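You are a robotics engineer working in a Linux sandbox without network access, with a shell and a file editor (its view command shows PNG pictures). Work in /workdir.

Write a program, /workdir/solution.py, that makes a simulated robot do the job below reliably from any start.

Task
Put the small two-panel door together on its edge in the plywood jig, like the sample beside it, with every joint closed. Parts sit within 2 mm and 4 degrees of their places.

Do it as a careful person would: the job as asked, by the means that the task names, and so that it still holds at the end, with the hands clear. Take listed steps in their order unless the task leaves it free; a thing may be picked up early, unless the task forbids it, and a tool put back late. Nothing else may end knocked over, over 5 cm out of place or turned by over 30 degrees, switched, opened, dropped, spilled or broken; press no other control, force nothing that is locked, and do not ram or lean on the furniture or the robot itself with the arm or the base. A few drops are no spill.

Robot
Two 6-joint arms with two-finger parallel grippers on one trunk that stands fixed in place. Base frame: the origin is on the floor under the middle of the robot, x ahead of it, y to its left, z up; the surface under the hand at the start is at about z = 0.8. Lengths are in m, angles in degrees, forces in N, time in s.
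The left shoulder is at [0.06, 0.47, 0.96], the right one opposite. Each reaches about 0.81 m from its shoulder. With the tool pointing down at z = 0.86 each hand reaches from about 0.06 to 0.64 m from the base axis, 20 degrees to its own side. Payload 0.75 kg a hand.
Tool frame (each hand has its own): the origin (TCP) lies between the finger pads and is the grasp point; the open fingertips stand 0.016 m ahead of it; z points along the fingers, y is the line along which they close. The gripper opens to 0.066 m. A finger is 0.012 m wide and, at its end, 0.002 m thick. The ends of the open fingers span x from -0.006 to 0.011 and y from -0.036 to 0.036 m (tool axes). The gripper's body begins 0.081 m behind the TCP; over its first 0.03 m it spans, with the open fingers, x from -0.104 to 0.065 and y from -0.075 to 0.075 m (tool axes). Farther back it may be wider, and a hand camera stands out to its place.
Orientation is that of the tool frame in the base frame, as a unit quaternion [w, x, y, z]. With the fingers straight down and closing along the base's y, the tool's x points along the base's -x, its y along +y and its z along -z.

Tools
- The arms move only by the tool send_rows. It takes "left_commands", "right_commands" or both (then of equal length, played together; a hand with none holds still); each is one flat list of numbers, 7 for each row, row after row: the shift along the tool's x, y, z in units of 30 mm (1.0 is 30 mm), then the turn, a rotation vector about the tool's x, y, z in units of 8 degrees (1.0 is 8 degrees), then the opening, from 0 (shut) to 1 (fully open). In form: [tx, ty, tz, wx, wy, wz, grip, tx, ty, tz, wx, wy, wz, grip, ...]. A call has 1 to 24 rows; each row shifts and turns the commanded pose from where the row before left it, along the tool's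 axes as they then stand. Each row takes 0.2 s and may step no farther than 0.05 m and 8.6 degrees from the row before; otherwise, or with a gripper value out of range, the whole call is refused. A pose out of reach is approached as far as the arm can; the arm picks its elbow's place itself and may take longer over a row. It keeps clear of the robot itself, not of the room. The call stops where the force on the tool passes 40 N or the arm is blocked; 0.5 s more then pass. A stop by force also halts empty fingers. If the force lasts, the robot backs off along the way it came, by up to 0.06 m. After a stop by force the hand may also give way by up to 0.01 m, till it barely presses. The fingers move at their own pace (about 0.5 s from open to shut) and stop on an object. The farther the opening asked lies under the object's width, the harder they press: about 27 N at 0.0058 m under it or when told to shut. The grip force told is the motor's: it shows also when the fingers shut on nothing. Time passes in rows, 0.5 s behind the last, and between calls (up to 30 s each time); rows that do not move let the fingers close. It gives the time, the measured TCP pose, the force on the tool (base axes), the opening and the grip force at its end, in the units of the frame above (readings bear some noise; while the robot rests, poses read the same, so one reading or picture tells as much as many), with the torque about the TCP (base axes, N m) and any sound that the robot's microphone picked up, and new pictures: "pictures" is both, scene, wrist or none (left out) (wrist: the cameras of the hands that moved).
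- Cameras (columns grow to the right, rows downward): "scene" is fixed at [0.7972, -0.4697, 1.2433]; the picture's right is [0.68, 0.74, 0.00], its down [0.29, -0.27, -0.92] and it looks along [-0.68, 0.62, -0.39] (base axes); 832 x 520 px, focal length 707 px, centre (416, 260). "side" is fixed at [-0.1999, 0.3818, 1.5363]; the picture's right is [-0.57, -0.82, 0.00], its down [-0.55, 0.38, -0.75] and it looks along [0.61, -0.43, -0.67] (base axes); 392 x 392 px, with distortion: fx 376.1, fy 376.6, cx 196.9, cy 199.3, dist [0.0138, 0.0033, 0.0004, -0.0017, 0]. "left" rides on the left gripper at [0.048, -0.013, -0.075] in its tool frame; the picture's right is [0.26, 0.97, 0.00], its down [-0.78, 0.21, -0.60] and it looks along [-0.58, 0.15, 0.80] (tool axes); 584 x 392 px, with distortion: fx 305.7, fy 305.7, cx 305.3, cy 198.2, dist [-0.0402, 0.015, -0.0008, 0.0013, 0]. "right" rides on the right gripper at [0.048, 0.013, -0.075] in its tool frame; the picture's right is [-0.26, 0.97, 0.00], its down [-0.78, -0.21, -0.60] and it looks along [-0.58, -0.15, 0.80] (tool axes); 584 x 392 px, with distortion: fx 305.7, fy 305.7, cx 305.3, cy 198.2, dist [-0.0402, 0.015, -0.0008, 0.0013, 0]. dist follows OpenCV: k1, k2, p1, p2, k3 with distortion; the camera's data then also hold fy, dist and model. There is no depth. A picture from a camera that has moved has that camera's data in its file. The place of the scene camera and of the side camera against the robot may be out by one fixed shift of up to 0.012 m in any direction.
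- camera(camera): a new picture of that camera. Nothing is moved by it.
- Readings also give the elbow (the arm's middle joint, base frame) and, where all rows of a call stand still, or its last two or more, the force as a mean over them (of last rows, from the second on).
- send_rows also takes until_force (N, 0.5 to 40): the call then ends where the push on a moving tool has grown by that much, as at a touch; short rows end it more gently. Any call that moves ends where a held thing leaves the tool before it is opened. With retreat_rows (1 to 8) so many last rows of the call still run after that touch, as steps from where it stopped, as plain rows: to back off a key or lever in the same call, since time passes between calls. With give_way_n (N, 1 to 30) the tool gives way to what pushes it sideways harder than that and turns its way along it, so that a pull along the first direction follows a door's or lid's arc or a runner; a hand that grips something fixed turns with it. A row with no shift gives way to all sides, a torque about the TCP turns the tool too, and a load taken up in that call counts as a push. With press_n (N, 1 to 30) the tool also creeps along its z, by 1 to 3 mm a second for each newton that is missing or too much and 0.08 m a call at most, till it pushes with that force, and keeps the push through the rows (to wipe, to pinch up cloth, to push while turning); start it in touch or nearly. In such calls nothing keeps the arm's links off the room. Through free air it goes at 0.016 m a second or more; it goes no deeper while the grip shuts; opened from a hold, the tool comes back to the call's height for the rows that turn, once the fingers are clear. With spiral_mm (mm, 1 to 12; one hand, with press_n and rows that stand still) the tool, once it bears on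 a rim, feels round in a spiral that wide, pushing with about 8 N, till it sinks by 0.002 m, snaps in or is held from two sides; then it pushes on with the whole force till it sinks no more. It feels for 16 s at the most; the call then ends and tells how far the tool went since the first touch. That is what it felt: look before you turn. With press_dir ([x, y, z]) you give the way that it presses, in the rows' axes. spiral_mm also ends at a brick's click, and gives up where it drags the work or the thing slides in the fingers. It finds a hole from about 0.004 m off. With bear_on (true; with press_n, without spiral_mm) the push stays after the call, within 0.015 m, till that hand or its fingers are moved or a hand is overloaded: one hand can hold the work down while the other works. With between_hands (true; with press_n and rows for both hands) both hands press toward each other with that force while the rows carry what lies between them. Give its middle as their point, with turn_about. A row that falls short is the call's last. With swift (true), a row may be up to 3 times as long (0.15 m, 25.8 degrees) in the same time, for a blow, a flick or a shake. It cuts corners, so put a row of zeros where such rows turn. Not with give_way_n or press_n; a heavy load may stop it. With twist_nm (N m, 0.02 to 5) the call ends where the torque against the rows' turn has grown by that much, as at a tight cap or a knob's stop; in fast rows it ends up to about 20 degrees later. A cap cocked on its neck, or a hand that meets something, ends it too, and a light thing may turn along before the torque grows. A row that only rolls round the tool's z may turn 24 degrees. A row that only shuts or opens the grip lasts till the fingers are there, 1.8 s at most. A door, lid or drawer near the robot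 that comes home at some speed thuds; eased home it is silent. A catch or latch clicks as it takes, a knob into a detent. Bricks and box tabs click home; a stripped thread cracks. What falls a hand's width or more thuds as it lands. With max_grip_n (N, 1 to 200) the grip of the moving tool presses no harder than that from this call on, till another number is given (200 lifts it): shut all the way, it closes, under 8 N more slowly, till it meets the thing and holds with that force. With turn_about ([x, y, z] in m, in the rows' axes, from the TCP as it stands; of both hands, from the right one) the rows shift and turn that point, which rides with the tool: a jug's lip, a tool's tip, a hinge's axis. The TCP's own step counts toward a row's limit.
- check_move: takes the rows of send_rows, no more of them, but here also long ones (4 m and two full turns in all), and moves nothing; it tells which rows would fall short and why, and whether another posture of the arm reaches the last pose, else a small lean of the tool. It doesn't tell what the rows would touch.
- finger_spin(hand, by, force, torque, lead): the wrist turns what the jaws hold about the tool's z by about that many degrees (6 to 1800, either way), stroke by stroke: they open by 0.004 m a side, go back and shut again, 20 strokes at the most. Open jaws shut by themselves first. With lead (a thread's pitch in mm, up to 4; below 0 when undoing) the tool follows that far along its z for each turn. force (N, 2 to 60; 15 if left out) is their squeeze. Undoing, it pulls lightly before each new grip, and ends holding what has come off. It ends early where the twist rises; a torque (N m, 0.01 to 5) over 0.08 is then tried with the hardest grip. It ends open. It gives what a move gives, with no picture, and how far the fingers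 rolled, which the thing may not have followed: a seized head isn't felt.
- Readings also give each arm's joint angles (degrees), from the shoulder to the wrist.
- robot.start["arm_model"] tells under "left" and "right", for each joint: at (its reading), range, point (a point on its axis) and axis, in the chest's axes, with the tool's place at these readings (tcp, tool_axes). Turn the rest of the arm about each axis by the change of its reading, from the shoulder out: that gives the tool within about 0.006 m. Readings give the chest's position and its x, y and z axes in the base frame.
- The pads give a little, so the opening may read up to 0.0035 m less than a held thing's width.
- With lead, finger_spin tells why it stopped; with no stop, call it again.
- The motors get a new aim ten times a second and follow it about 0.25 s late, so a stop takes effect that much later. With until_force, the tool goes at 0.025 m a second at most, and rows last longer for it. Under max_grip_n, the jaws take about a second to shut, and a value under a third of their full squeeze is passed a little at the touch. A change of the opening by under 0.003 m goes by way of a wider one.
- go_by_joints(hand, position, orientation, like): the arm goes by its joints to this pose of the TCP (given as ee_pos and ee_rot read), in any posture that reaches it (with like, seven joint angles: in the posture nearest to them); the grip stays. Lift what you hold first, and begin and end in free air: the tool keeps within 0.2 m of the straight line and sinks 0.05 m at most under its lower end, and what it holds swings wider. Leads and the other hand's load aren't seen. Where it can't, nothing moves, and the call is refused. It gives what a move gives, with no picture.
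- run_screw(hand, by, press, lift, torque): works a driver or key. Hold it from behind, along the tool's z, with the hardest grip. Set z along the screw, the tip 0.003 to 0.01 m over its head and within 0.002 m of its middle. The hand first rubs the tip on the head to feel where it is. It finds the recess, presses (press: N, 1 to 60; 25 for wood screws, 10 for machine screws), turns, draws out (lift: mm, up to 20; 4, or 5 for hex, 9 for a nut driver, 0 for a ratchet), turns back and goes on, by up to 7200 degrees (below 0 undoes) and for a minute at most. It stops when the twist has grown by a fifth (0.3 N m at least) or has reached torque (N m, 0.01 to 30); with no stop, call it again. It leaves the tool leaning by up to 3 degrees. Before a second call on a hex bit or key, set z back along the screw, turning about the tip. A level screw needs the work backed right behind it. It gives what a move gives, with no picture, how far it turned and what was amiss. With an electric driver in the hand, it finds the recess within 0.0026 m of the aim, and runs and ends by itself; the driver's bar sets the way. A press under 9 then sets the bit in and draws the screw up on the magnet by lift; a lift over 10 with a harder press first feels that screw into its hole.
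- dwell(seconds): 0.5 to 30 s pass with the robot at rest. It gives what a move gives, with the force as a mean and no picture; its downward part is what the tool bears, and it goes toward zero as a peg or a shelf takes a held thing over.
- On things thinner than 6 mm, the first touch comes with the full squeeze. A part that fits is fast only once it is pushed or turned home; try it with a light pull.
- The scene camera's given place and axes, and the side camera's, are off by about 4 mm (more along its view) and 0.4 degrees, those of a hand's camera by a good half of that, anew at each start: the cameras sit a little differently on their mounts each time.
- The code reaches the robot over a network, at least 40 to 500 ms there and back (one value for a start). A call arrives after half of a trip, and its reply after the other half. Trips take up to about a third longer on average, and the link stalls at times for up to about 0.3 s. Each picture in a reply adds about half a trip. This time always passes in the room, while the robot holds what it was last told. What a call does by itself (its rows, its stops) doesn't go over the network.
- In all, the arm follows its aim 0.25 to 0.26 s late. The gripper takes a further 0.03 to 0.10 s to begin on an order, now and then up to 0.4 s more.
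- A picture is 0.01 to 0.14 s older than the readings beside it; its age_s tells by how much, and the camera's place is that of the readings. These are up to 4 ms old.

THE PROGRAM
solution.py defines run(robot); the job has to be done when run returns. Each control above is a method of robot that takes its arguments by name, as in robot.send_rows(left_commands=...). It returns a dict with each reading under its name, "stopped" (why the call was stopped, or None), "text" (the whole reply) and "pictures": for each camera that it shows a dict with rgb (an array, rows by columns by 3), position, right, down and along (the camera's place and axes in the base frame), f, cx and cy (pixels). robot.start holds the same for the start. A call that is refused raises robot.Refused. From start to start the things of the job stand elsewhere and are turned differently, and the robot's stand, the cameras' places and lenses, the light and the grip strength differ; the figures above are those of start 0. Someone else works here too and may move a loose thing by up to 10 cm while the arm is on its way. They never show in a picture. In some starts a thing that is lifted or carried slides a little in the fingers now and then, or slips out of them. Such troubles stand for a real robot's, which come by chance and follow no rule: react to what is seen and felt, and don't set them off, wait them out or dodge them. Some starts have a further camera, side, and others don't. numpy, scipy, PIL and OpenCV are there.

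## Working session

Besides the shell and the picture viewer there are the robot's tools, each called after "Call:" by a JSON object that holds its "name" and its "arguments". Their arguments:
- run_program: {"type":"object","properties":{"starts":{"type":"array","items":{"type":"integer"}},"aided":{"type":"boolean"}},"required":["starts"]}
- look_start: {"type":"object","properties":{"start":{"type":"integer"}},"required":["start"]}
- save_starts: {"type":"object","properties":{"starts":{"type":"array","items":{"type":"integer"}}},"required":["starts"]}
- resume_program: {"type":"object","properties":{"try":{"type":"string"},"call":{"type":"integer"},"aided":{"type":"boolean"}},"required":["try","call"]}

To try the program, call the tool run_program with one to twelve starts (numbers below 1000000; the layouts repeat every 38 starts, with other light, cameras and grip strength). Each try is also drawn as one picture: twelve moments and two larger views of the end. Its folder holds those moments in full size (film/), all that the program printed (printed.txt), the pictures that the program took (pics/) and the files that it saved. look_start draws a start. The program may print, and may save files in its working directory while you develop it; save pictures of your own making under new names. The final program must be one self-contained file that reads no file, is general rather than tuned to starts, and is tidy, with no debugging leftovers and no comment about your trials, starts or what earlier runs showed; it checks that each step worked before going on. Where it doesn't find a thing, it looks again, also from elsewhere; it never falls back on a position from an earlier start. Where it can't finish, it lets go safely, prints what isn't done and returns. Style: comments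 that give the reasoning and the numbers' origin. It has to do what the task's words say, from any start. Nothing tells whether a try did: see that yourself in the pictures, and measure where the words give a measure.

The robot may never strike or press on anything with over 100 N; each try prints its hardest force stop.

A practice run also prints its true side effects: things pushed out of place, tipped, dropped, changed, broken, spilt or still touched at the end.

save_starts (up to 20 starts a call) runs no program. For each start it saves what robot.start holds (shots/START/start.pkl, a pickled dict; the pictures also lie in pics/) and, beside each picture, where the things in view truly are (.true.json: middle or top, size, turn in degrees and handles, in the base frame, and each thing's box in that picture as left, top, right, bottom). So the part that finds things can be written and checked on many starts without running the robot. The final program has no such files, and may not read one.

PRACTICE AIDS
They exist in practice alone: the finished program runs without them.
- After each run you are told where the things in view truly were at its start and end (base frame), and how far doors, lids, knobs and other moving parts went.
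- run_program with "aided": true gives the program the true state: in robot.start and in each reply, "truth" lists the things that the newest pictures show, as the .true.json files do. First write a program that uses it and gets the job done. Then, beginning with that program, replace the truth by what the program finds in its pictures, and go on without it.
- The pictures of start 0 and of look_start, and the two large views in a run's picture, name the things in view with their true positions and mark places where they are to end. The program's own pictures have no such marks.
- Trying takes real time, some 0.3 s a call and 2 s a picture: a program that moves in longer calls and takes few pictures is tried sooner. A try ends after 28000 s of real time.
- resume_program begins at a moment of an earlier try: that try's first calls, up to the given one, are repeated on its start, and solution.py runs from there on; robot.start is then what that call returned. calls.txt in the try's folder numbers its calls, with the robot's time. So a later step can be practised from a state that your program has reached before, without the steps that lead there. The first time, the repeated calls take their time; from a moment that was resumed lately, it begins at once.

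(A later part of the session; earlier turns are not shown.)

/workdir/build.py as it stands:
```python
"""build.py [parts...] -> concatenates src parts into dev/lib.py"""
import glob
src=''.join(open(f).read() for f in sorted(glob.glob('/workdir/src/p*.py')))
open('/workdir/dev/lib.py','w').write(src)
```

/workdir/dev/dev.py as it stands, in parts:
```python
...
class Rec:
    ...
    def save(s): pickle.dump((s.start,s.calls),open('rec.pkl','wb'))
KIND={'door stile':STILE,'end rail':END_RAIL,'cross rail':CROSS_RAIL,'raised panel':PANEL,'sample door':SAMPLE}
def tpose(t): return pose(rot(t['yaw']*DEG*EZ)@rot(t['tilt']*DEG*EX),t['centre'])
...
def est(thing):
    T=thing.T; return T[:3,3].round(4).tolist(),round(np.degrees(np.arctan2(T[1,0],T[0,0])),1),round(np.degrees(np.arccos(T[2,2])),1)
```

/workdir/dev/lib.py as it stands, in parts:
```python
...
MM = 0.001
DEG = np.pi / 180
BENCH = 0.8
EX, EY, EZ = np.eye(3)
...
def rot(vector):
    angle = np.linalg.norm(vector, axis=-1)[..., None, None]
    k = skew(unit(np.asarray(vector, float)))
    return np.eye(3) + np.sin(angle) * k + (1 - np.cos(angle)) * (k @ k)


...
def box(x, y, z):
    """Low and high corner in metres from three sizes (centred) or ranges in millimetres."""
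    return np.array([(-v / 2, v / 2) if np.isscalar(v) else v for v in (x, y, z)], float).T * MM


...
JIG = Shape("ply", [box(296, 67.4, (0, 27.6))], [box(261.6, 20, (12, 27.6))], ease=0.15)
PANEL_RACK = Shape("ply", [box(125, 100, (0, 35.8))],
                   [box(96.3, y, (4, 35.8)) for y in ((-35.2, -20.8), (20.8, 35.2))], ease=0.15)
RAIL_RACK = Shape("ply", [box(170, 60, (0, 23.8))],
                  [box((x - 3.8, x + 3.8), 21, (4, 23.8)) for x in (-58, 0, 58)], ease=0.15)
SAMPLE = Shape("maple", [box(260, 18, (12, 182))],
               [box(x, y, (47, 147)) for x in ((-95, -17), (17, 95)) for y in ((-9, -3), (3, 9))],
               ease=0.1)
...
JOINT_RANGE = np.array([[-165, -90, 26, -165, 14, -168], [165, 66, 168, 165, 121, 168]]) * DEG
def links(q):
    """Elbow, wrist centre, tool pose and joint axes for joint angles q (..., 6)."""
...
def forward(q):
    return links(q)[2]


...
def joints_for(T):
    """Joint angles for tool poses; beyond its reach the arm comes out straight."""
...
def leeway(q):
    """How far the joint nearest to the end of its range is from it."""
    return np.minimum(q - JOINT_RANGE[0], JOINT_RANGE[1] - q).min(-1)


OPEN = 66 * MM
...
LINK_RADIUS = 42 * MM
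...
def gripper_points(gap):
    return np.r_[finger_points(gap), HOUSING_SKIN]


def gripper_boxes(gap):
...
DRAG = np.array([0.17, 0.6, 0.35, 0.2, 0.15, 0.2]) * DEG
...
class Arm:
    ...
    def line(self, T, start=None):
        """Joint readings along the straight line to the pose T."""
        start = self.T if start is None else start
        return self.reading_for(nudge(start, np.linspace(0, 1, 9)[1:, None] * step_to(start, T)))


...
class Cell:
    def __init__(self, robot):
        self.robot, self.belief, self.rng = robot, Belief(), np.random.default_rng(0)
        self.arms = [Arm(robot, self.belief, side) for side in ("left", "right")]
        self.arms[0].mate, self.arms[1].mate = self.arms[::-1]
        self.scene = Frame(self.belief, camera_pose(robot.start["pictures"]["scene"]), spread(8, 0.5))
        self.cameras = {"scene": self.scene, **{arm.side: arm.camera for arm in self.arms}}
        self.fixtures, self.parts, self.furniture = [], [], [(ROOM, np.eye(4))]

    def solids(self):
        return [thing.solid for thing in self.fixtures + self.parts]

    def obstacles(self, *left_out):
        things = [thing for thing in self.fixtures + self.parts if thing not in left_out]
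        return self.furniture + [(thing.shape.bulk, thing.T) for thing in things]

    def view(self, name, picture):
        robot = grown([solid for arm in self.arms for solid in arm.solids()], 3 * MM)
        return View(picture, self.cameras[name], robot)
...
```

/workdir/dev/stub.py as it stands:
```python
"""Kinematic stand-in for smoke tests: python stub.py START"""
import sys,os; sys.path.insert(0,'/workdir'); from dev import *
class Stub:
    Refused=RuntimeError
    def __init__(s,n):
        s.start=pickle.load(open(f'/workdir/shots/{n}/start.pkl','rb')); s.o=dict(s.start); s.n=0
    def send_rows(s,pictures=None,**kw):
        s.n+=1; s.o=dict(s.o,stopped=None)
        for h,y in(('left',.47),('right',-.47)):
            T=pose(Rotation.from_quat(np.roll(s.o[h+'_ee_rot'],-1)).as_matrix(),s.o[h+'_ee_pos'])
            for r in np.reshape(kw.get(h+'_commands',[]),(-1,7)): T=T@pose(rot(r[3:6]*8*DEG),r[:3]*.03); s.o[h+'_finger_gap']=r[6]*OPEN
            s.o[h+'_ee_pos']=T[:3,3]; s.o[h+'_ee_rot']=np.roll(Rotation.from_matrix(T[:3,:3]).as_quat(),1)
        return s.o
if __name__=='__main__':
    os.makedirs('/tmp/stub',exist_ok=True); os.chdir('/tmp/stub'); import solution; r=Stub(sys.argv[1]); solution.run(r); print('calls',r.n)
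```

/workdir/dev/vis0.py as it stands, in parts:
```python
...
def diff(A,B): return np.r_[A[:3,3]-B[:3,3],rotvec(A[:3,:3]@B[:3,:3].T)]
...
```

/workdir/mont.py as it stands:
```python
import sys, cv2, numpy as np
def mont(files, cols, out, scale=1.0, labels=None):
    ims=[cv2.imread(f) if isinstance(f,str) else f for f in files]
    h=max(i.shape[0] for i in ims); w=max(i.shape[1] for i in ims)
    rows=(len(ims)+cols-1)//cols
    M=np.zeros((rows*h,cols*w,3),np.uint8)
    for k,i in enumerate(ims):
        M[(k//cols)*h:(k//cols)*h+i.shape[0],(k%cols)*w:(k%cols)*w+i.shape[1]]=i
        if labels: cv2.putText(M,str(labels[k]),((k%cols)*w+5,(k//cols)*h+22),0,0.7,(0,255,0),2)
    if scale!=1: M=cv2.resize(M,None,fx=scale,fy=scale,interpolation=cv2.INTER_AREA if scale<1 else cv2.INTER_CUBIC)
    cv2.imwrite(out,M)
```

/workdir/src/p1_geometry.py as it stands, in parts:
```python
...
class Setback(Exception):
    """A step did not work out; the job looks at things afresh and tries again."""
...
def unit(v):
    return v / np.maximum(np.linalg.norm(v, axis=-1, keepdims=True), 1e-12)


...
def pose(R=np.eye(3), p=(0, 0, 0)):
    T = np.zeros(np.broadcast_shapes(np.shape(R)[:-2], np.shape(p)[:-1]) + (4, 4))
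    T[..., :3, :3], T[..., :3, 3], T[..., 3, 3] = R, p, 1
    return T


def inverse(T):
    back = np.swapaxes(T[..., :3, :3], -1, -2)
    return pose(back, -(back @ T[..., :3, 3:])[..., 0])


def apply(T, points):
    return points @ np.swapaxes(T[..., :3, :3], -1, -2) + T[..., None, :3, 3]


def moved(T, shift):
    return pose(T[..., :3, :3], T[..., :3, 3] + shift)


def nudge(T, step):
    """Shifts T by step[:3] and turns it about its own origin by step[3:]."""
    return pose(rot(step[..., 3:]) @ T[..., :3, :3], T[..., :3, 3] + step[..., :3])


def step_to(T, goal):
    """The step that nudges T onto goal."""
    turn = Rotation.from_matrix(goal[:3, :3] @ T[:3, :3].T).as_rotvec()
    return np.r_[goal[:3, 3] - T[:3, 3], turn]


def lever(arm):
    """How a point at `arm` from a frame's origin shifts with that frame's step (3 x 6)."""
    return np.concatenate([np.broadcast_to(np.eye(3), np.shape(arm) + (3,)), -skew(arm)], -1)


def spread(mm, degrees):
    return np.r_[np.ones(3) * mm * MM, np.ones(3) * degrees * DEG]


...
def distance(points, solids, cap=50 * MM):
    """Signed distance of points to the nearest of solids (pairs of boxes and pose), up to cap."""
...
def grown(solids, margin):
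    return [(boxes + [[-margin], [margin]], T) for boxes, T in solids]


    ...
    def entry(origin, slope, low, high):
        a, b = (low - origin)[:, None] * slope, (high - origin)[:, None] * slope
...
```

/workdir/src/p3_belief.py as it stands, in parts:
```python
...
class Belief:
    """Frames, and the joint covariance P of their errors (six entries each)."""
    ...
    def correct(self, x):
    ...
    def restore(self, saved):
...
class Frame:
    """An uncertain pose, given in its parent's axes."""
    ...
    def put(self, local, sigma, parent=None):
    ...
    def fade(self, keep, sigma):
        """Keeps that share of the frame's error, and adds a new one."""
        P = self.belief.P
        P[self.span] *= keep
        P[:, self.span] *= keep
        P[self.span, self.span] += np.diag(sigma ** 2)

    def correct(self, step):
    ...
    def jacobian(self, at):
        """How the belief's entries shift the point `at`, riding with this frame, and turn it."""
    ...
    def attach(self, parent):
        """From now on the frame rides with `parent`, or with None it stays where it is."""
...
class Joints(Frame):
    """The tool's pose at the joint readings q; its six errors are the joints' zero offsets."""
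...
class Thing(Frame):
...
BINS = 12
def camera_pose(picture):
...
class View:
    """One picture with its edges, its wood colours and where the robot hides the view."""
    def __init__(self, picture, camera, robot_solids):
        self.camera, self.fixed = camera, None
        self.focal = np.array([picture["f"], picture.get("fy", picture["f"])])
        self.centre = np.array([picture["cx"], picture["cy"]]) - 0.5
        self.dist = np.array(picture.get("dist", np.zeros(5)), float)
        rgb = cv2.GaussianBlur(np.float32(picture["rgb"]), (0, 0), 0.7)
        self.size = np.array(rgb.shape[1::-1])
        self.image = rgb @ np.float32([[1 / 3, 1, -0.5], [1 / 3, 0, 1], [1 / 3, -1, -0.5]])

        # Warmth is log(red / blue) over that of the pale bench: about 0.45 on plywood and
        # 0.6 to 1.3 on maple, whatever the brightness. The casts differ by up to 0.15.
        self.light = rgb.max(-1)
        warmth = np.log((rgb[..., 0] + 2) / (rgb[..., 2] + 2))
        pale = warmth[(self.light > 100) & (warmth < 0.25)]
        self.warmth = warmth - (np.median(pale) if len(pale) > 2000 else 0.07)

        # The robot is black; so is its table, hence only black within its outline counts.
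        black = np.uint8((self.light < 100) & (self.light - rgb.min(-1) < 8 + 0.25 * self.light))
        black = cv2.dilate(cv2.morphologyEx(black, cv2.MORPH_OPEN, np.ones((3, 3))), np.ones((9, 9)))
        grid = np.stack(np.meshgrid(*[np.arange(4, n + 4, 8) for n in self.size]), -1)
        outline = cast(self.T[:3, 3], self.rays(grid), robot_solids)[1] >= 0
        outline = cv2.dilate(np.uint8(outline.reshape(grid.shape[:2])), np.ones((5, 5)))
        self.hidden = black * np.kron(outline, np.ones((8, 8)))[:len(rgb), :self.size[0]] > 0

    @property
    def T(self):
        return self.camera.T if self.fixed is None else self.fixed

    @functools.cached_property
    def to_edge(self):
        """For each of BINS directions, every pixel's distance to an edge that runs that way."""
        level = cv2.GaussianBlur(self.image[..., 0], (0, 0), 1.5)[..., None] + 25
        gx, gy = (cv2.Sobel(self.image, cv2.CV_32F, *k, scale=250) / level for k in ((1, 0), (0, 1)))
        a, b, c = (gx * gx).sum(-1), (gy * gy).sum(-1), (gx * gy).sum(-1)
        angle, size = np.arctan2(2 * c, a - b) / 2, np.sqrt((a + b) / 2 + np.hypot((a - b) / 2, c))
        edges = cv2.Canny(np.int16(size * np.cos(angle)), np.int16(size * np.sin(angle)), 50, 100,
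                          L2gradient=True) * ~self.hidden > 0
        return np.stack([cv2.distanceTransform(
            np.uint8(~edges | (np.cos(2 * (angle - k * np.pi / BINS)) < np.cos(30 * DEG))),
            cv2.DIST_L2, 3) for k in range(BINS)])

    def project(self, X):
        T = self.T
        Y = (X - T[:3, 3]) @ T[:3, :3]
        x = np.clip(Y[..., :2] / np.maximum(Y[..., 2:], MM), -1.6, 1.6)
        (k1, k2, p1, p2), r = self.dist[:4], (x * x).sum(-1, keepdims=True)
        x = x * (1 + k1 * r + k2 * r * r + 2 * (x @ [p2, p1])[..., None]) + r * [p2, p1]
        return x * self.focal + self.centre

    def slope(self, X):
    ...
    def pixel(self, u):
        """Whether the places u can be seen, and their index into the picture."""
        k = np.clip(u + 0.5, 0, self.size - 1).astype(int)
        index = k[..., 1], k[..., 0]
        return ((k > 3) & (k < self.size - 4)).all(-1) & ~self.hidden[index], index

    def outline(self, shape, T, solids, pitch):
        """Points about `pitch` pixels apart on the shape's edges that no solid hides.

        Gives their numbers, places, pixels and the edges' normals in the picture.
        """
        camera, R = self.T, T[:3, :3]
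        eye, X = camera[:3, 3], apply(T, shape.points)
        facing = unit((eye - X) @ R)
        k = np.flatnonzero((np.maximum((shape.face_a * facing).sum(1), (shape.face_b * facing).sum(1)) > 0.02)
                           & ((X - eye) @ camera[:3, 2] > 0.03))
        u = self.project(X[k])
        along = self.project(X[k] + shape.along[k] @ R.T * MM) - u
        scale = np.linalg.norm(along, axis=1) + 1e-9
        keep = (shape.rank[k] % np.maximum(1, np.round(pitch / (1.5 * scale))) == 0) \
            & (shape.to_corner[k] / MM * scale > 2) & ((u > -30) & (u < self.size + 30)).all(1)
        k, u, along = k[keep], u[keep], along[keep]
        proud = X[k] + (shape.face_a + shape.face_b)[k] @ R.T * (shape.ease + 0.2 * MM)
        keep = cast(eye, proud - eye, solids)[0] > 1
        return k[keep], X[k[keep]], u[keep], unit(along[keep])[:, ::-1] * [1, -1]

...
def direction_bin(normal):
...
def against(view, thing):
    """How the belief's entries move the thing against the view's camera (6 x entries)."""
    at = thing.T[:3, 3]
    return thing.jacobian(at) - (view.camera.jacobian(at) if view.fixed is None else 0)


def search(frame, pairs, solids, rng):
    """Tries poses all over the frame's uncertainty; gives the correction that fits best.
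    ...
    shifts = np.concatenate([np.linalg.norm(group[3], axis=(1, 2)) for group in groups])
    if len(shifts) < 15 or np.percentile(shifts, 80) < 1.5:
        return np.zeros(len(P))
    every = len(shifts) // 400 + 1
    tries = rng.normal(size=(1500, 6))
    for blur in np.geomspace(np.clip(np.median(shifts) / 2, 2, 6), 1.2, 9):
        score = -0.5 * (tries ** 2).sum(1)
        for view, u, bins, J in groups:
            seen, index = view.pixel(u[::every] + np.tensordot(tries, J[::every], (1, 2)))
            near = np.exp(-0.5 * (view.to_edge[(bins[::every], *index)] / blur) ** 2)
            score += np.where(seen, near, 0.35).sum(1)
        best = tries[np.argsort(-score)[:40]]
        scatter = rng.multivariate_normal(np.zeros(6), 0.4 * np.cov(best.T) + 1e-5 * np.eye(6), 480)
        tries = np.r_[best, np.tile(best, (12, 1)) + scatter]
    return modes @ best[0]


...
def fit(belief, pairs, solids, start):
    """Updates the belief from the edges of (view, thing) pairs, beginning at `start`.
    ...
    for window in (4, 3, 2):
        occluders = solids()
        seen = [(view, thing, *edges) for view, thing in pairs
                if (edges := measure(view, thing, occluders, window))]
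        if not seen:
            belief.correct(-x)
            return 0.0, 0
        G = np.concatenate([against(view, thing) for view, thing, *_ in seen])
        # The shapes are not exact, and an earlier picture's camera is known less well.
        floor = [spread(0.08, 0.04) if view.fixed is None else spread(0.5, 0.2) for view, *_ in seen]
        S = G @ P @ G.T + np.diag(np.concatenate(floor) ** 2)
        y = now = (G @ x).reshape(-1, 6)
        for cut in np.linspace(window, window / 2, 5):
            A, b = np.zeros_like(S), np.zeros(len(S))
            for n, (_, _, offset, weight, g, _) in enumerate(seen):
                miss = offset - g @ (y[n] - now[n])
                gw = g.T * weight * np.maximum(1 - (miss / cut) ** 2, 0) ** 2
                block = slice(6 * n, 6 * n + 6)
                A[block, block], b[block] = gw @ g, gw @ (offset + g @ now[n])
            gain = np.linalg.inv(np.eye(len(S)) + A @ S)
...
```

```bash
cd /workdir && for d in runs/011_start12 runs/012_start12 runs/014_start12 runs/014_start5 runs/005_start1 runs/005_start12; do echo $d; stat -c '%y %n' $d/solution.py $d/log.txt $d/rec.pkl $d/film.png 2>/dev/null | cut -c12-19,36-; tail -1 $d/calls.txt | cut -c1-80; done; head -c 1500 runs/014_start12/calls.txt
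```

```text
runs/011_start12
17:37:39 runs/011_start12/solution.py
17:50:27 runs/011_start12/log.txt
17:50:27 runs/011_start12/rec.pkl
00:00:00 runs/011_start12/film.png
233 681.3 s send_rows
runs/012_start12
17:55:07 runs/012_start12/solution.py
17:58:56 runs/012_start12/log.txt
17:58:56 runs/012_start12/rec.pkl
00:00:00 runs/012_start12/film.png
99 280.5 s send_rows
runs/014_start12
01:49:57 runs/014_start12/solution.py
01:53:58 runs/014_start12/log.txt
00:00:00 runs/014_start12/film.png
88 286.9 s send_rows
runs/014_start5
01:49:56 runs/014_start5/solution.py
01:53:58 runs/014_start5/log.txt
00:00:00 runs/014_start5/film.png
97 285.3 s send_rows
runs/005_start1
15:54:20 runs/005_start1/solution.py
15:59:39 runs/005_start1/log.txt
15:59:39 runs/005_start1/rec.pkl
00:00:00 runs/005_start1/film.png
100 394.9 s send_rows
runs/005_start12
15:54:21 runs/005_start12/solution.py
16:00:11 runs/005_start12/log.txt
16:00:12 runs/005_start12/rec.pkl
00:00:00 runs/005_start12/film.png
100 440.6 s send_rows
1 5.6 s send_rows
2 8.9 s send_rows
3 14.8 s send_rows
4 17.5 s send_rows
5 23.2 s send_rows
6 27.5 s send_rows
7 29.7 s send_rows
8 31.9 s send_rows
9 34.0 s send_rows
10 39.8 s send_rows
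11 42.5 s send_rows
12 44.8 s send_rows
13 47.0 s send_rows
14 49.1 s send_rows
15 54.8 s send_rows
16 57.8 s send_rows
17 60.0 s send_rows
18 62.1 s send_rows
19 64.3 s send_rows
20 70.0 s send_rows
21 73.2 s send_rows
22 75.3 s send_rows
23 77.5 s send_rows
24 79.6 s send_rows
25 85.5 s send_rows
26 87.0 s send_rows
27 89.1 s send_rows
28 91.2 s send_rows
29 93.4 s send_rows
30 99.2 s send_rows
31 103.5 s send_rows
32 105.7 s send_rows
33 107.8 s send_rows
34 110.0 s send_rows
35 115.8 s send_rows
36 121.1 s send_rows
37 123.3 s send_rows
38 125.4 s send_rows
39 127.8 s send_rows
40 133.8 s send_rows
41 139.8 s send_rows
42 142.5 s send_rows
43 144.6 s send_rows
44 146.8 s send_rows
45 149.1 s send_rows
46 154.8 s send_rows
47 158.5 s send_rows
48 160.7 s send_rows
49 162.8 s send_rows
50 164.9 s send_rows
51 170.7 s send_rows
52 173.8 s send_rows
53 176.2 s send_rows
54 178.4 s send_rows
55 180.5 s send_rows
56 185.5 s send_rows
57 187.7 s send_rows
58 189.8 s send_rows
59 192.0 s send_rows
60 198.1 s send_rows
61 202.0 s send_rows
62 204.1 s send_rows
63 206.2 s send_rows
64 208.4 s send_rows
65 214.3 s send_rows
66 216.6 s send_rows
67 218.8 s send_rows
68 221.0 s send_rows
69 223.1 s send_rows
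70 226.7 s send_rows
71 228.9 s send_rows
72 231.1 s send_rows
73 233.3 s send_rows
74 239.1
```

```bash
cd /workdir/dev && cat > t7.py <<'E'
from dev import *
from scipy.optimize import least_squares
def feats(q):
    e,w,t,ax=links(q); out=unit(w*[1,1,0]); hand=t[...,:3,3]-w
    r=lambda v:(v*out).sum(-1)
    cam=t[...,:3,0]
    tq=lambda axis,v:(np.cross(v,-EZ)*axis).sum(-1)
    return np.stack([r(e),r(w-e),r(hand),tq(ax[3],hand),tq(ax[4],hand),tq(ax[5],cam),tq(ax[4],cam),tq(ax[3],cam)],-1)
data=[]
for run in('008','009','010','011','012'):
    st,calls=pickle.load(open(f'/workdir/runs/{run}_start12/rec.pkl','rb'))
    for h in('left','right'):
        sh=pose(p=np.add(st["chest position"], st["arm_model"][h]["point"][1]))
        rd=lambda o:joints_for(inverse(sh)@pose(Rotation.from_quat(np.roll(o[h+'_ee_rot'],-1)).as_matrix(),o[h+'_ee_pos']))
        T=pose(rot(np.pi*EY),np.array(st[h+'_ee_pos'])-sh[:3,3]); Ts=[T]; idx=[0]; obs=[rd(st)]; free=[1]
        for n,kw,o in calls:
            if h+'_commands' not in kw: continue
            for r in np.reshape(kw[h+'_commands'],(-1,7)): T=T@pose(rot(r[3:6]*8*DEG),r[:3]*.03); Ts.append(T)
            idx.append(len(Ts)-1); obs.append(rd(o)); free.append(o[h+'_finger_gap']>0.04)
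        if len(Ts)>20: data.append((run,h,np.array(Ts),np.array(idx),np.array(obs),np.array(free,float)))
        del calls[:0]
def model(x,d):
    run,h,Ts,idx,obs,free=d
    C=joints_for(moved(Ts,x[:3]*MM if h=='left' else x[3:6]*MM)); F=feats(C); S=np.zeros_like(C)
    S[:,1]=F[:,:3]@x[6:9]; S[:,2]=F[:,1:3]@x[9:11]; S[:,3]=F[:,3]*x[11]+F[:,7]*x[26]; S[:,4]=F[:,4]*x[12]+F[:,6]*x[25]; S[:,5]=F[:,5]*x[13]
    B=np.abs(x[14:20])+np.abs(S)*x[20]; C=C+S*DEG; B=B*DEG; q=obs[0]; out=[]; k=1
    lo,hi=C-B,C+B
    for n in range(len(C)):
        q=np.minimum(np.maximum(q,lo[n]),hi[n])
        if k<len(idx) and n==idx[k]: out.append(q); q=obs[k]; k+=1
    return (np.array(out)-obs[1:])/DEG*free[1:,None]
x=np.zeros(27); x[2]=x[5]=8; x[6:11]=[1.5,1,.3,1.5,.5]; x[14:20]=DRAG/DEG
r=least_squares(lambda x:np.concatenate([model(x,d).ravel() for d in data]+[x[21:25]]),x,loss='soft_l1',f_scale=.2,diff_step=None,max_nfev=25)
x=r.x; print('offsets',x[:6],'sh',x[6:9],'el',x[9:11],'roll,pitch,tool',x[11:14],x[25:27],'band',x[14:20],x[20])
for d in data: e=model(x,d); e=e[d[5][1:]>0]; print(d[0],d[1],len(e),e.mean(0),e.std(0))
E
time timeout 300 python t7.py
```

```text
offsets [ 0.32  1.37  6.89  1.37 -0.45  6.19] sh [2.82 1.7  0.73] el [1.08 0.3 ] roll,pitch,tool [ 1.18  1.06 -0.2 ] [-0.06 -0.04] band [ 0.27  0.26 -0.21  0.17  0.15  0.16] 0.586258083299594
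008 left 22 [ 0.09  0.03 -0.02  0.07 -0.17 -0.07] [0.2  0.16 0.31 0.2  0.15 0.24]
008 right 175 [-0.05  0.01 -0.02  0.06  0.04  0.05] [0.14 0.1  0.15 0.26 0.17 0.29]
009 left 30 [ 0.1  -0.13  0.1   0.16 -0.02 -0.07] [0.16 0.19 0.29 0.33 0.23 0.37]
009 right 36 [-0.11  0.06 -0.05 -0.1  -0.14  0.15] [0.22 0.2  0.33 0.28 0.21 0.28]
010 left 20 [ 0.13 -0.06  0.01 -0.08 -0.02  0.05] [0.18 0.22 0.38 0.21 0.19 0.21]
010 right 14 [-0.06  0.08 -0.03 -0.14  0.06  0.1 ] [0.21 0.17 0.29 0.19 0.18 0.2 ]
011 left 40 [ 0.08  0.04 -0.06  0.1   0.02 -0.16] [0.2  0.22 0.37 0.26 0.17 0.35]
011 right 44 [-0.22 -0.01 -0.05 -0.    0.01 -0.03] [0.22 0.16 0.23 0.29 0.22 0.27]
012 right 99 [-0.13  0.02  0.12 -0.   -0.05  0.07] [0.11 0.25 0.41 0.16 0.26 0.18]
real	0m10.052s
user	0m10.944s
sys	0m0.135s
```

```bash
cd /workdir
cat > src/p4_arm.py <<'E'


# --------------------------------------------------------------------------------------
# One arm: where it truly is, and how to get it to a pose in spite of its friction
# --------------------------------------------------------------------------------------

# Fitted to how far the readings trail their commands: each joint's sag in degrees per metre
# of lever of upper arm, forearm and hand, and its friction with no load on it.
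SAG = np.array([[0, 0, 0], [2.8, 1.7, 0.7], [0, 1.1, 0.3], [0, 0, 1.2], [0, 0, 1.1], [0, 0, 0]]) * DEG
FRICTION = np.array([0.22, 0.26, 0.21, 0.17, 0.15, 0.16]) * DEG


def sag(q):
    elbow, wrist, tool, axes = links(q)
    return (np.cross(SAG @ [elbow, wrist - elbow, tool[:3, 3] - wrist], -EZ) * axes).sum(1)


class Arm:
    """The readings miss the true pose by offsets of the base, the joints and the camera's mount.

    The filter learns those from the pictures. What then remains (about 0.25 mm and 0.07
    degrees) is the `tool` frame's own error, which is drawn anew as the arm moves on.
    """

    def __init__(self, robot, belief, side):
        self.robot, self.side, start = robot, side, robot.start
        self.signs = np.array([1, 1, 1, 1, 1, 1] if side == "right" else [-1, 1, 1, -1, 1, -1])
        self.nominal = pose(p=np.add(start["chest position"], start["arm_model"][side]["point"][1]))
        self.base = Frame(belief, self.nominal, np.r_[10 * MM, 6 * MM, 6 * MM, np.full(3, 0.6 * DEG)])
        self.joints = Joints(belief, np.eye(4), np.array([1, 1, 1, 2.5, 2.5, 2]) * DEG, self.base)
        self.tool = Frame(belief, np.eye(4), spread(0, 0), self.joints)
        self.read(start)
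        mount = inverse(self.nominal @ forward(self.q)) @ camera_pose(start["pictures"][side])
        self.camera = Frame(belief, mount, spread(4, 0.3), self.tool)
        self.opening, self.load, self.mate = OPEN, None, None
        self.guess_aim(spread(3, 0.4))

    @property
    def q(self):
        return self.joints.q

    @property
    def T(self):
        return self.tool.T

    def read(self, reply):
        """The joint readings come in steps of 0.1 degrees; the pose reading refines them."""
        q = np.delete(reply[self.side + "_joint angles"], 2) * self.signs * DEG
        turn = Rotation.from_quat(np.roll(reply[self.side + "_ee_rot"], -1)).as_matrix()
        miss = step_to(self.nominal @ forward(q), pose(turn, reply[self.side + "_ee_pos"]))
        J = jacobian(q)
        q = q + J.T @ np.linalg.solve(J @ J.T + np.diag(spread(0.12, 0.08) / (0.035 * DEG)) ** 2, miss)
        self.gap = reply[self.side + "_finger_gap"]
        if (q != self.q).any():
            keep = 0.85 * np.exp(-np.abs(q - self.q).max() / (30 * DEG))
            self.tool.fade(keep, spread(0.25, 0.07) * np.sqrt(1 - keep ** 2))
            self.tool.local = nudge(np.eye(4), keep * step_to(np.eye(4), self.tool.local))
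            self.joints.q = q
            self.joints.correct(0)

    def pose_at(self, q):
        return self.base.T @ forward(q + self.joints.offsets)

    def reading_for(self, T):
        """The joint readings at which the tool truly is at T."""
        return joints_for(inverse(self.base.T) @ T @ inverse(self.tool.local)) - self.joints.offsets

    def solids(self, q=None):
        """The gripper, and the upper arm and forearm as square bars."""
        q = self.q if q is None else q
        solids = [(gripper_boxes(self.gap), self.pose_at(q))]
        elbow, wrist, _, axes = links(q + self.joints.offsets)
        for a, b in ((0 * elbow, elbow), (elbow, wrist)):
            along, r = unit(b - a), LINK_RADIUS
            bar = np.array([[[-r, -r, -r], [np.linalg.norm(b - a) + r, r, r]]])
            solids.append((bar, self.base.T @ pose(np.c_[along, axes[1], np.cross(along, axes[1])], a)))
        return solids

    def points(self):
        """The outline of the gripper and of what it holds, in tool axes."""
        points = gripper_points(max(self.gap, self.opening))
        return points if self.load is None else np.r_[points, apply(self.load.local, self.load.shape.skin)]

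    def clearance(self, Q, points, obstacles):
        """For joint readings Q: how far the forearm and these points of the tool keep off."""
        elbow, wrist, tool, _ = links(Q + self.joints.offsets)
        limb = elbow[..., None, :] + np.linspace(0, 1, 8)[:, None] * (wrist - elbow)[..., None, :]
        return np.minimum(distance(apply(self.base.T @ tool, points), obstacles).min(-1),
                          distance(apply(self.base.T, limb), obstacles, 0.1).min(-1) - LINK_RADIUS)

    def guess_aim(self, sigma):
        """Rows start from the commanded pose, which no reading gives; so it is learnt too.

        `trim` holds its error, each joint's bias, and factors on its sag and its friction.
        """
        self.aim, self.anchor = self.q - 0.7 * sag(self.q), forward(self.q)[:3, 3]
        self.trim = np.zeros(24)
        self.doubt = np.diag(np.r_[sigma, np.full(6, 0.1 * DEG), np.full(12, 0.25)] ** 2)

    def command(self, q, way=0):
        """The command that brings the joints to q going that way, and how `trim` enters it."""
        load = sag(q)
        drag = way * (FRICTION + 0.55 * np.abs(load))
        rigid = np.linalg.solve(jacobian(q), np.r_[lever(forward(q)[:3, 3] - self.anchor), np.eye(6)[3:]])
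        terms = np.c_[rigid, np.eye(6), np.diag(load), np.diag(drag)]
        return q - load + drag + terms @ self.trim, terms

    def send(self, aims, pictures=None):
        """Commands these joint angles in rows of at most 48 mm and 8.4 degrees."""
        path = [self.aim]
        for aim in aims:
            step = step_to(forward(path[-1]), forward(aim)) / spread(48, 8.4)
            count = int(max(np.linalg.norm(step[:3]), np.linalg.norm(step[3:]))) + 1
            path += list(np.linspace(path[-1], aim, count + 1)[1:])
        calls = np.array_split(np.array(path[1:]), (len(path) + 22) // 24)
        for aims in calls:
            T = forward(np.array([self.aim, *aims]))
            steps = inverse(T[:-1]) @ T[1:]
            rows = np.c_[steps[:, :3, 3] / (30 * MM),
                         Rotation.from_matrix(steps[:, :3, :3]).as_rotvec() / (8 * DEG),
                         np.full(len(steps), np.clip(self.opening / OPEN, 0, 1))]
            options = {"pictures": pictures} if pictures and aims is calls[-1] else {}
            reply = self.robot.send_rows(**{self.side + "_commands": rows.ravel().tolist()}, **options)
            self.read(reply)
            self.mate.read(reply)
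            self.aim = aims[-1]
            if reply["stopped"] or "out of reach" in reply["text"]:
                self.guess_aim(spread(8, 1.5))
                raise Setback(f"the {self.side} arm was stopped ({reply['stopped'] or 'out of reach'})")
        return reply

    def set_fingers(self, opening):
        """Works the fingers, with the arm's command eased to where the arm is."""
        self.opening = opening
        return self.send([self.command(self.q)[0]] * 3)

    def follow(self, path, pace=30 * MM, free=True, pictures=None):
        """Takes the joints along a path of readings, each command as far ahead as they trail.

        In free air, what the joints miss at the end goes into `trim`. The commands then
        end in the middle of the friction, where the arm stays put instead of creeping.
        """
        path = np.array([self.q, *path])
        fine = np.concatenate([path[:1]] + [np.linspace(a, b, 21)[1:] for a, b in zip(path, path[1:])])
        T = forward(fine)
        steps = [np.linalg.norm(np.diff(T[:, :3, 3], axis=0), axis=1) / pace,
                 np.linalg.norm(np.diff(T[:, :3, :3], axis=0), axis=(1, 2)) / (2 ** 0.5 * 8 * DEG),
                 np.abs(np.diff(fine, axis=0)).max(1) / (10 * DEG)]
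        length = np.r_[0, np.cumsum(np.max(steps, 0) + 1e-9)]
        # Rows grow from and shrink to nothing over three rows, so that nothing overshoots.
        count = int(length[-1] + min(2.9, 1 + 2 * length[-1]))
        sizes = np.minimum(3, np.minimum(np.arange(count) + 1, count - np.arange(count)))
        marks = np.cumsum(sizes) / sizes.sum() * length[-1]
        aims, last, way = [], path[0], np.zeros(6)
        for q in np.transpose([np.interp(marks, length, joint) for joint in fine.T]):
            # A joint that breaks free slips by 0.15 degrees or more, so less isn't asked for.
            going = np.abs(q - last) > 0.1 * DEG
            way, last = np.where(going, np.sign(q - last), way), np.where(going, q, last)
            aim, terms = self.command(q, way)
            aims.append(aim)
        if not free:
            return self.send(aims + [aim], pictures)
        reply = self.send(aims + [aim, aim, self.command(q)[0]], pictures)
        moved_far = np.abs(q - path[0]) > 0.5 * DEG
        self.doubt[6:12, 6:12] += np.diag((0.04 * DEG * moved_far) ** 2)
        noise = np.diag(np.where(moved_far, 0.15 * DEG, np.where(way, 0.3 * DEG, 1)) ** 2)
        gain = self.doubt @ terms.T @ np.linalg.inv(terms @ self.doubt @ terms.T + noise)
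        self.trim = self.trim + gain @ np.clip(q - self.q, -2 * DEG, 2 * DEG)
        self.doubt = self.doubt - gain @ terms @ self.doubt
        return reply

    def slide(self, T, pace=12 * MM, **options):
        """Goes to the pose T along a straight line."""
        Q = self.reading_for(nudge(self.T, np.linspace(0, 1, 9)[1:, None] * step_to(self.T, T)))
        if leeway(Q).min() < -6 * DEG or np.abs(np.diff([self.q, *Q], axis=0)).max() > 25 * DEG:
            raise Setback(f"the {self.side} arm cannot go straight there")
        return self.follow(Q, pace, **options)
E
python - <<'E'
s=open('/workdir/src/p3_belief.py').read()
s=s.replace('''        """Keeps that share of the frame's error, and adds a new one."""
        P = self.belief.P
        P[self.span] *= keep
        P[:, self.span] *= keep
        P[self.span, self.span] += np.diag(sigma ** 2)
''','''        """Keeps that share of the frame's error, and adds new ones (six sizes, or a mode a row)."""
        P, modes = self.belief.P, np.diag(sigma) if np.ndim(sigma) == 1 else sigma
        P[self.span] *= keep
        P[:, self.span] *= keep
        P[self.span, self.span] += modes.T @ modes
''')
s=s.replace("        self.camera, self.fixed = camera, None\n","        self.camera = camera\n")
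s=s.replace("        return self.camera.T if self.fixed is None else self.fixed\n","        return self.camera.T\n")
s=s.replace("(view.camera.jacobian(at) if view.fixed is None else 0)","view.camera.jacobian(at)")
s=s.replace('''        # The shapes are not exact, and an earlier picture's camera is known less well.
        floor = [spread(0.08, 0.04) if view.fixed is None else spread(0.5, 0.2) for view, *_ in seen]
        S = G @ P @ G.T + np.diag(np.concatenate(floor) ** 2)
''','''        # The shapes are not exact, so no picture tells more than this.
        S = G @ P @ G.T + np.diag(np.tile(spread(0.1, 0.05), len(seen)) ** 2)
''')
s=s.replace('''        """For each of BINS directions, every pixel's distance to an edge that runs that way."""''','''        """For each of BINS directions, how many eighths of a pixel off such an edge runs."""''')
s=s.replace('''        return np.stack([cv2.distanceTransform(
            np.uint8(~edges | (np.cos(2 * (angle - k * np.pi / BINS)) < np.cos(30 * DEG))),
            cv2.DIST_L2, 3) for k in range(BINS)])
''','''        return np.stack([cv2.convertScaleAbs(np.minimum(32, cv2.distanceTransform(
            np.uint8(~edges | (np.cos(2 * (angle - k * np.pi / BINS)) < np.cos(30 * DEG))),
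            cv2.DIST_L2, 3)), alpha=8) for k in range(BINS)])

    def nearness(self, u, bins, blur):
        """Whether the places u can be seen, and from 0 to 1 how near to such edges they are."""
        seen, index = self.pixel(u)
        return seen, np.exp(-0.5 * (np.arange(256) / (8 * blur)) ** 2)[self.to_edge[(bins, *index)]]
''')
s=s.replace('''            seen, index = view.pixel(u[::every] + np.tensordot(tries, J[::every], (1, 2)))
            near = np.exp(-0.5 * (view.to_edge[(bins[::every], *index)] / blur) ** 2)
''','''            seen, near = view.nearness(u[::every] + np.tensordot(tries, J[::every], (1, 2)), bins[::every], blur)
''')
s=s.replace('''        Y = (X - T[:3, 3]) @ T[:3, :3]
        x = np.clip(Y[..., :2] / np.maximum(Y[..., 2:], MM), -1.6, 1.6)
        (k1, k2, p1, p2), r = self.dist[:4], (x * x).sum(-1, keepdims=True)
        x = x * (1 + k1 * r + k2 * r * r + 2 * (x @ [p2, p1])[..., None]) + r * [p2, p1]
        return x * self.focal + self.centre
''','''        local = T[:3, :3].T @ X.reshape(-1, 3).T - (T[:3, 3] @ T[:3, :3])[:, None]
        x, y = np.clip(local[:2] / np.maximum(local[2], MM), -1.6, 1.6)
        (k1, k2, p1, p2), r = self.dist[:4], x * x + y * y
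        scale = 1 + (k1 + k2 * r) * r + 2 * p2 * x + 2 * p1 * y
        return np.stack([(x * scale + p2 * r) * self.focal[0] + self.centre[0],
                         (y * scale + p1 * r) * self.focal[1] + self.centre[1]], -1).reshape(X.shape[:-1] + (2,))
''')
s=s.replace('''        k = np.clip(u + 0.5, 0, self.size - 1).astype(int)
        index = k[..., 1], k[..., 0]
        return ((k > 3) & (k < self.size - 4)).all(-1) & ~self.hidden[index], index
''','''        index = tuple(np.clip(u[..., k] + 0.5, 0, self.size[k] - 1).astype(int) for k in (1, 0))
        return ~self.hidden[index], index
''')
s=s.replace('''        self.hidden = black * np.kron(outline, np.ones((8, 8)))[:len(rgb), :self.size[0]] > 0
''','''        self.hidden = black * np.kron(outline, np.ones((8, 8)))[:len(rgb), :self.size[0]] > 0
        self.hidden = np.pad(self.hidden[4:-4, 4:-4], 4, constant_values=True)
''')
open('/workdir/src/p3_belief.py','w').write(s)
E
cat > src/p5_cell.py <<'E'


# --------------------------------------------------------------------------------------
# The work cell: looking at things and moving among them
# --------------------------------------------------------------------------------------

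# In the base frame (mm): the bench top, and the robot's own table, pole and arm bases.
ROOM = np.array([box(3000, 3000, (700, 800)), box((-500, 168), 1500, (700, 834)),
                 box((-200, 0), 140, (700, 2000)),
                 box((-60, 165), (-570, -370), (700, 990)), box((-60, 165), (370, 570), (700, 990))])
PARKED = np.array([-10, -25, 95, 0, 100, 0]) * DEG


class Cell:
    def __init__(self, robot):
        self.robot, self.belief, self.rng = robot, Belief(), np.random.default_rng(0)
        self.left, self.right = self.arms = [Arm(robot, self.belief, side) for side in ("left", "right")]
        self.left.mate, self.right.mate = self.right, self.left
        self.scene = Frame(self.belief, camera_pose(robot.start["pictures"]["scene"]), spread(8, 0.5))
        self.cameras = {"scene": self.scene, **{arm.side: arm.camera for arm in self.arms}}
        self.fixtures, self.parts, self.furniture = [], [], [(ROOM, np.eye(4))]

    def solids(self):
        return [thing.solid for thing in self.fixtures + self.parts]

    def obstacles(self, *left_out):
        things = [thing for thing in self.fixtures + self.parts if thing not in left_out]
        return self.furniture + [(thing.shape.bulk, thing.T) for thing in things]

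    def view(self, name, picture):
        robot = grown([solid for arm in self.arms for solid in arm.solids()], 3 * MM)
        return View(picture, self.cameras[name], robot)

    def match(self, frame, pairs, least):
        """Fits the pairs, searching over the frame's pose. Keeps a fit that finds enough edges."""
        saved = self.belief.save()
        share, count = fit(self.belief, pairs, self.solids, search(frame, pairs, self.solids(), self.rng))
        if share < least or count < 20:
            self.belief.restore(saved)
        return share * (count >= 20)

    def views(self, reply, least=0.65):
        """The reply's pictures, with the hands' cameras placed by the fixtures in them."""
        views = [self.view(name, reply["pictures"][name]) for name in self.cameras if name in reply["pictures"]]
        for view in views:
            if view.camera is not self.scene:
                view.share = self.match(view.camera, [(view, thing) for thing in self.fixtures], least)
        return views

    def look(self, *arms, pictures="both"):
        """Pictures come with a row of standing still, and so with readings of the same moment."""
        still = {arm.side + "_commands": [0] * 6 + [min(1, arm.opening / OPEN)] for arm in arms}
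        reply = self.robot.send_rows(**still, pictures=pictures)
        for arm in self.arms:
            arm.read(reply)
        return self.views(reply)

    def route(self, arm, goal, margin):
        """A clear way to the joint readings `goal`: straight, or over two raised points."""
        obstacles = self.obstacles(arm.load) + arm.mate.solids()
        points, start = arm.points(), arm.q
        at_ends = arm.clearance(np.array([start, goal]), points, obstacles)
        raised = self.rng.uniform(0, 1, (400, 2, 1)) * np.linspace(0, 1, 400)[:, None, None] ** 0.5
        vias = np.array([start, goal]) + raised * DEG * (
            [0, -45, 15, 0, 10, 0] + self.rng.normal(size=(400, 2, 6)) * [6, 8, 20, 20, 20, 20])
        for via in np.clip(vias, *JOINT_RANGE):
            path = np.array([start, *via, goal])
            Q = np.concatenate([np.linspace(a, b, int(np.abs(b - a).sum() / (4 * DEG)) + 2)
                                for a, b in zip(path, path[1:])])
            # Near its ends the way may be as tight as they are.
            off = np.abs(Q[:, None] - [start, goal]).max(-1)
            needed = np.minimum(margin, (at_ends - MM + off * 0.1).min(1))
            if all((arm.clearance(Q[k], points, obstacles) > needed[k]).all()
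                   for k in (slice(2, None, 5), slice(None))):
                return path[1:]
        return None

    def travel(self, arm, goal, margin=25 * MM, pictures=None):
        path = self.route(arm, goal, margin)
        if path is None:
            raise Setback(f"the {arm.side} arm has no clear way")
        return arm.follow(path, pictures=pictures)

    def park(self, arm, pictures=None):
        if pictures or np.abs(arm.q - PARKED * arm.signs).max() > 5 * DEG:
            return self.travel(arm, PARKED * arm.signs, pictures=pictures)
        return None

    def viewpoints(self, arm, target, near, far, margin):
        """Clear, reachable joint readings at which the hand's camera has the target in sight."""
        toward = unit(self.rng.normal(size=(8000, 3)))
        toward[:, 2] = -np.abs(toward[:, 2])
        right = unit(np.cross(toward, self.rng.normal(size=toward.shape)))
        # The fingers hide the lower half of the picture, so the target goes above its middle.
        R = np.stack([right, np.cross(toward, right), toward], -1) @ rot(-11 * DEG * EX)
        eye = target - toward * self.rng.uniform(near, far, (len(R), 1))
        Q = arm.reading_for(pose(R, eye) @ inverse(arm.camera.local))
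        Q = Q[(leeway(Q) > 3 * DEG) & (np.abs(Q[:, 3]) < 100 * DEG)][:500]
        return Q[arm.clearance(Q, arm.points(), self.obstacles(arm.load) + arm.mate.solids()) > margin]
E
cat > src/p6_survey.py <<'E'


# --------------------------------------------------------------------------------------
# Finding the fixtures, and looking the bench over
# --------------------------------------------------------------------------------------

# The work station in the jig's axes (x along the jig, to the robot's left; y towards the
# robot). The racks and the sample are fixed to it; where it stands is found at every start.
STATION = [("jig", JIG, np.eye(4)),
           ("panel rack", PANEL_RACK, pose(p=(0.25, 0.09, 0))),
           ("rail rack", RAIL_RACK, pose(rot(90 * DEG * EZ), (-0.235, 0.045, 0))),
           ("sample", SAMPLE, pose(p=(0.3, -0.045, 0)))]
# Other work lies round it: a wrapped board, a slat, and drawers and frames behind them.
OTHER_WORK = np.array([box((-231, 415), (-600, -102), (0, 31)), box((-785, -245), (-200, -120), (0, 34)),
                       box(2000, (-600, -235), (0, 150))])
# No loose part stands higher than a rail on end.
LOOSE_ROOM = np.array([box((-700, 450), (-250, 400), (0, 140))])


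def find_station(cell, view):
    """Tries the station's outline all over the bench within the arms' reach."""
    jig = cell.fixtures[0]
    best, steps = np.array([0.45, 0, 90 * DEG]), np.array([6 * MM, 6 * MM, 3 * DEG])
    for counts, blur in (((30, 45, 3), 5), ((4, 4, 4), 2)):
        jig.put(pose(rot(best[2] * EZ), (*best[:2], BENCH)), np.array([0.015, 0.015, 0, 0, 0, 1.5 * DEG]))
        edges = [(thing, apply(thing.local if thing.parent else np.eye(4), thing.shape.points),
                  *view.outline(thing.shape, thing.T, cell.solids(), 18, whole=True)) for thing in cell.fixtures]
        local = np.concatenate([points[k] for _, points, k, *_ in edges])
        bins = direction_bin(np.concatenate([entry[-1] for entry in edges]))
        grid = best + steps * np.array(list(itertools.product(*[range(-n, n + 1) for n in counts])))
        scores = []
        for tries in np.array_split(grid, len(grid) // 500):
            T = pose(rot(tries[:, 2:] * EZ), np.c_[tries[:, :2], np.full(len(tries), BENCH)])
            seen, near = view.nearness(view.project(apply(T, local)), bins, blur)
            scores.append(np.where(seen, near, 0.3).sum(1))
        best, steps = grid[np.concatenate(scores).argmax()], steps / 3
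    jig.local = pose(rot(best[2] * EZ), (*best[:2], BENCH))
    return cell.match(cell.scene, [(view, thing) for thing in cell.fixtures], 0.7) >= 0.7


def set_up(cell):
    flat = np.array([MM, MM, 0.2 * MM, 0, 0, 0.3 * DEG])
    for name, shape, T in STATION:
        thing = Thing(cell.belief, name, shape, T, flat)
        thing.parent = cell.fixtures[0] if cell.fixtures else None
        cell.fixtures.append(thing)
    if not find_station(cell, cell.view("scene", cell.robot.start["pictures"]["scene"])):
        # The hands may hide it; they go straight up and back, which needs no map.
        for arm in cell.arms:
            arm.follow([PARKED * arm.signs])
        if not find_station(cell, cell.view("scene", cell.robot.camera(camera="scene")["pictures"]["scene"])):
            raise Setback("the jig is not to be seen")
    cell.furniture.append((OTHER_WORK, cell.fixtures[0].T))


def survey(cell, plan):
    """Takes a picture for each (arm, target) from a new direction, and one of the whole scene.

    Each picture keeps a frame of its own for its camera, which later fits go on refining.
    """
    views, earlier = [], {arm: [arm.q] for arm in cell.arms}
    cell.furniture.append((LOOSE_ROOM, cell.fixtures[0].T))
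    try:
        for arm, target in plan:
            cell.park(arm.mate)
            Q = cell.viewpoints(arm, target, 0.26, 0.36, 30 * MM)
            if not len(Q):
                continue
            toward = unit(target - (arm.pose_at(Q) @ arm.camera.local)[:, :3, 3])
            others = unit(target - np.array([view.T[:3, 3] for view in views] + [cell.scene.T[:3, 3]]))
            # New directions tell shapes apart, and new postures the joints' offsets.
            worth = np.arccos((toward @ others.T).max(1)).clip(0, 0.6) - 0.5 * toward[:, 2] \
                + 0.25 * np.linalg.norm(Q[:, None] - earlier[arm], axis=-1).min(1).clip(0, 1.3) \
                - 0.08 * np.abs(Q - arm.q).max(1)
            view, = cell.views(cell.travel(arm, Q[worth.argmax()], pictures="wrist"), 0.55)
            earlier[arm].append(arm.q)
            view.camera = cell.keep(view.camera)
            views.append(view)
        cell.park(arm)
    finally:
        cell.furniture.pop()
    return views + [cell.view("scene", cell.robot.camera(camera="scene")["pictures"]["scene"])]


def whole_bench(cell):
    """The survey of all the places where parts may lie; each hand begins at the jig."""
    places = [(cell.left, 60, 20), (cell.left, 130, 70), (cell.left, 100, 0), (cell.left, 0, 90),
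              (cell.right, -60, 40), (cell.right, -20, 80), (cell.right, -190, 70),
              (cell.right, -280, 80), (cell.right, -300, 40)]
    return [(arm, apply(cell.fixtures[0].T, np.array([[x, y, 20]]) * MM)[0]) for arm, x, y in places]
E
git mv 2>/dev/null; mv src/p6_grasp.py src/p8_grasp.py
python - <<'E'
s=open('/workdir/src/p3_belief.py').read()
s=s.replace("def outline(self, shape, T, solids, pitch):","def outline(self, shape, T, solids, pitch, whole=False):")
s=s.replace("& ((u > -30) & (u < self.size + 30)).all(1)","& (whole | ((u > -30) & (u < self.size + 30)).all(1))")
open('/workdir/src/p3_belief.py','w').write(s)
s=open('/workdir/src/p5_cell.py').read()
s=s.replace('''[(ROOM, np.eye(4))]

''','''[(ROOM, np.eye(4))]
        self.spare = itertools.cycle([Frame(self.belief, np.eye(4), spread(0, 0)) for _ in range(16)])

    def keep(self, camera):
        """A frame that stays where the camera is now."""
        frame = next(self.spare)
        frame.put(np.eye(4), spread(0, 0), camera)
        frame.attach(None)
        return frame

''',1)
open('/workdir/src/p5_cell.py','w').write(s)
E
python build.py; cd dev; cat > t8.py <<'E'
from dev import *
import json
from stub import Stub
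for n in range(38):
    r=Stub(n); t0=time.time(); c=Cell(r); m=c.match; sh=[]
    c.match=lambda *a:(sh.append(m(*a)),sh[-1])[1]
    try: set_up(c)
    except Exception as e: print(repr(e))
    tj=json.load(open(f'/workdir/shots/{n}/pics/000_scene.true.json')); tj=tj if isinstance(tj,list) else tj['things']
    p=[t for t in tj if t['name']=='raised panel']; y=p[0]['centre'][1]-.25; x=np.mean([t['centre'][0] for t in p])+.09
    print(n,np.round(sh,2),(c.fixtures[0].T[:2,3]-[x,y])*1e3,est(c.fixtures[0])[1],round(time.time()-t0,1))
E
timeout 500 python t8.py
```

```text
0 [0.88] [-4.74 -4.09] 90.2 0.5
1 [0.88] [-10.92   3.61] 90.3 0.4
2 [0.92] [-3.92 11.93] 90.0 0.4
3 [0.91] [-2.42  7.52] 89.8 0.3
4 [0.9] [-7.96  3.67] 90.0 0.3
5 [0.94] [-9.33  2.72] 89.9 0.6
6 [0.91] [-6.61  3.99] 89.8 0.6
7 [0.94] [ 3.56 -8.87] 90.0 0.4
8 [0.92] [-1.89  9.42] 89.9 0.4
9 [0.89] [2.13 3.86] 89.7 0.4
10 [0.93] [ 3.26 -4.33] 90.2 0.5
11 [0.93] [-6.61  2.26] 90.0 0.5
12 [0.92] [3.13 2.2 ] 90.0 0.6
13 [0.87] [-5.9   3.08] 90.0 0.4
14 [0.91] [5.7  1.42] 89.6 0.3
15 [0.97] [-5.07  4.93] 90.2 0.3
16 [0.88] [-0.35  1.56] 90.0 0.3
17 [0.93] [ 0.69 -7.5 ] 89.8 0.4
18 [0.91] [2.55 2.56] 89.9 0.3
19 [0.94] [0.78 0.28] 90.0 0.6
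20 [0.91] [-5.88 -0.32] 89.9 0.4
21 [0.89] [-4.21  0.68] 90.1 0.4
22 [0.91] [12.9   1.61] 89.8 0.3
23 [0.9] [-1.04  6.62] 89.7 0.5
24 [0.89] [-1.66 15.37] 89.4 0.5
25 [0.9] [ 9.51 13.12] 89.4 0.3
26 [0.87] [-4.97 -6.15] 89.9 0.4
27 [0.86] [-9.81  2.94] 89.9 0.5
28 [0.92] [-6.02  2.41] 90.1 0.4
29 [0.94] [-1.7  -2.27] 89.8 0.4
30 [0.91] [-4.27 -7.91] 90.2 0.5
31 [0.93] [-3.1  -4.18] 89.9 0.4
32 [0.92] [0.39 7.26] 90.1 0.4
33 [0.92] [-2.02  3.83] 89.8 0.5
34 [0.89] [11.15  4.18] 89.7 0.4
35 [0.93] [-10.85  -5.6 ] 90.3 0.6
36 [0.86] [-1.63  0.72] 90.1 0.4
37 [0.9] [1.99 4.93] 90.1 0.4
```

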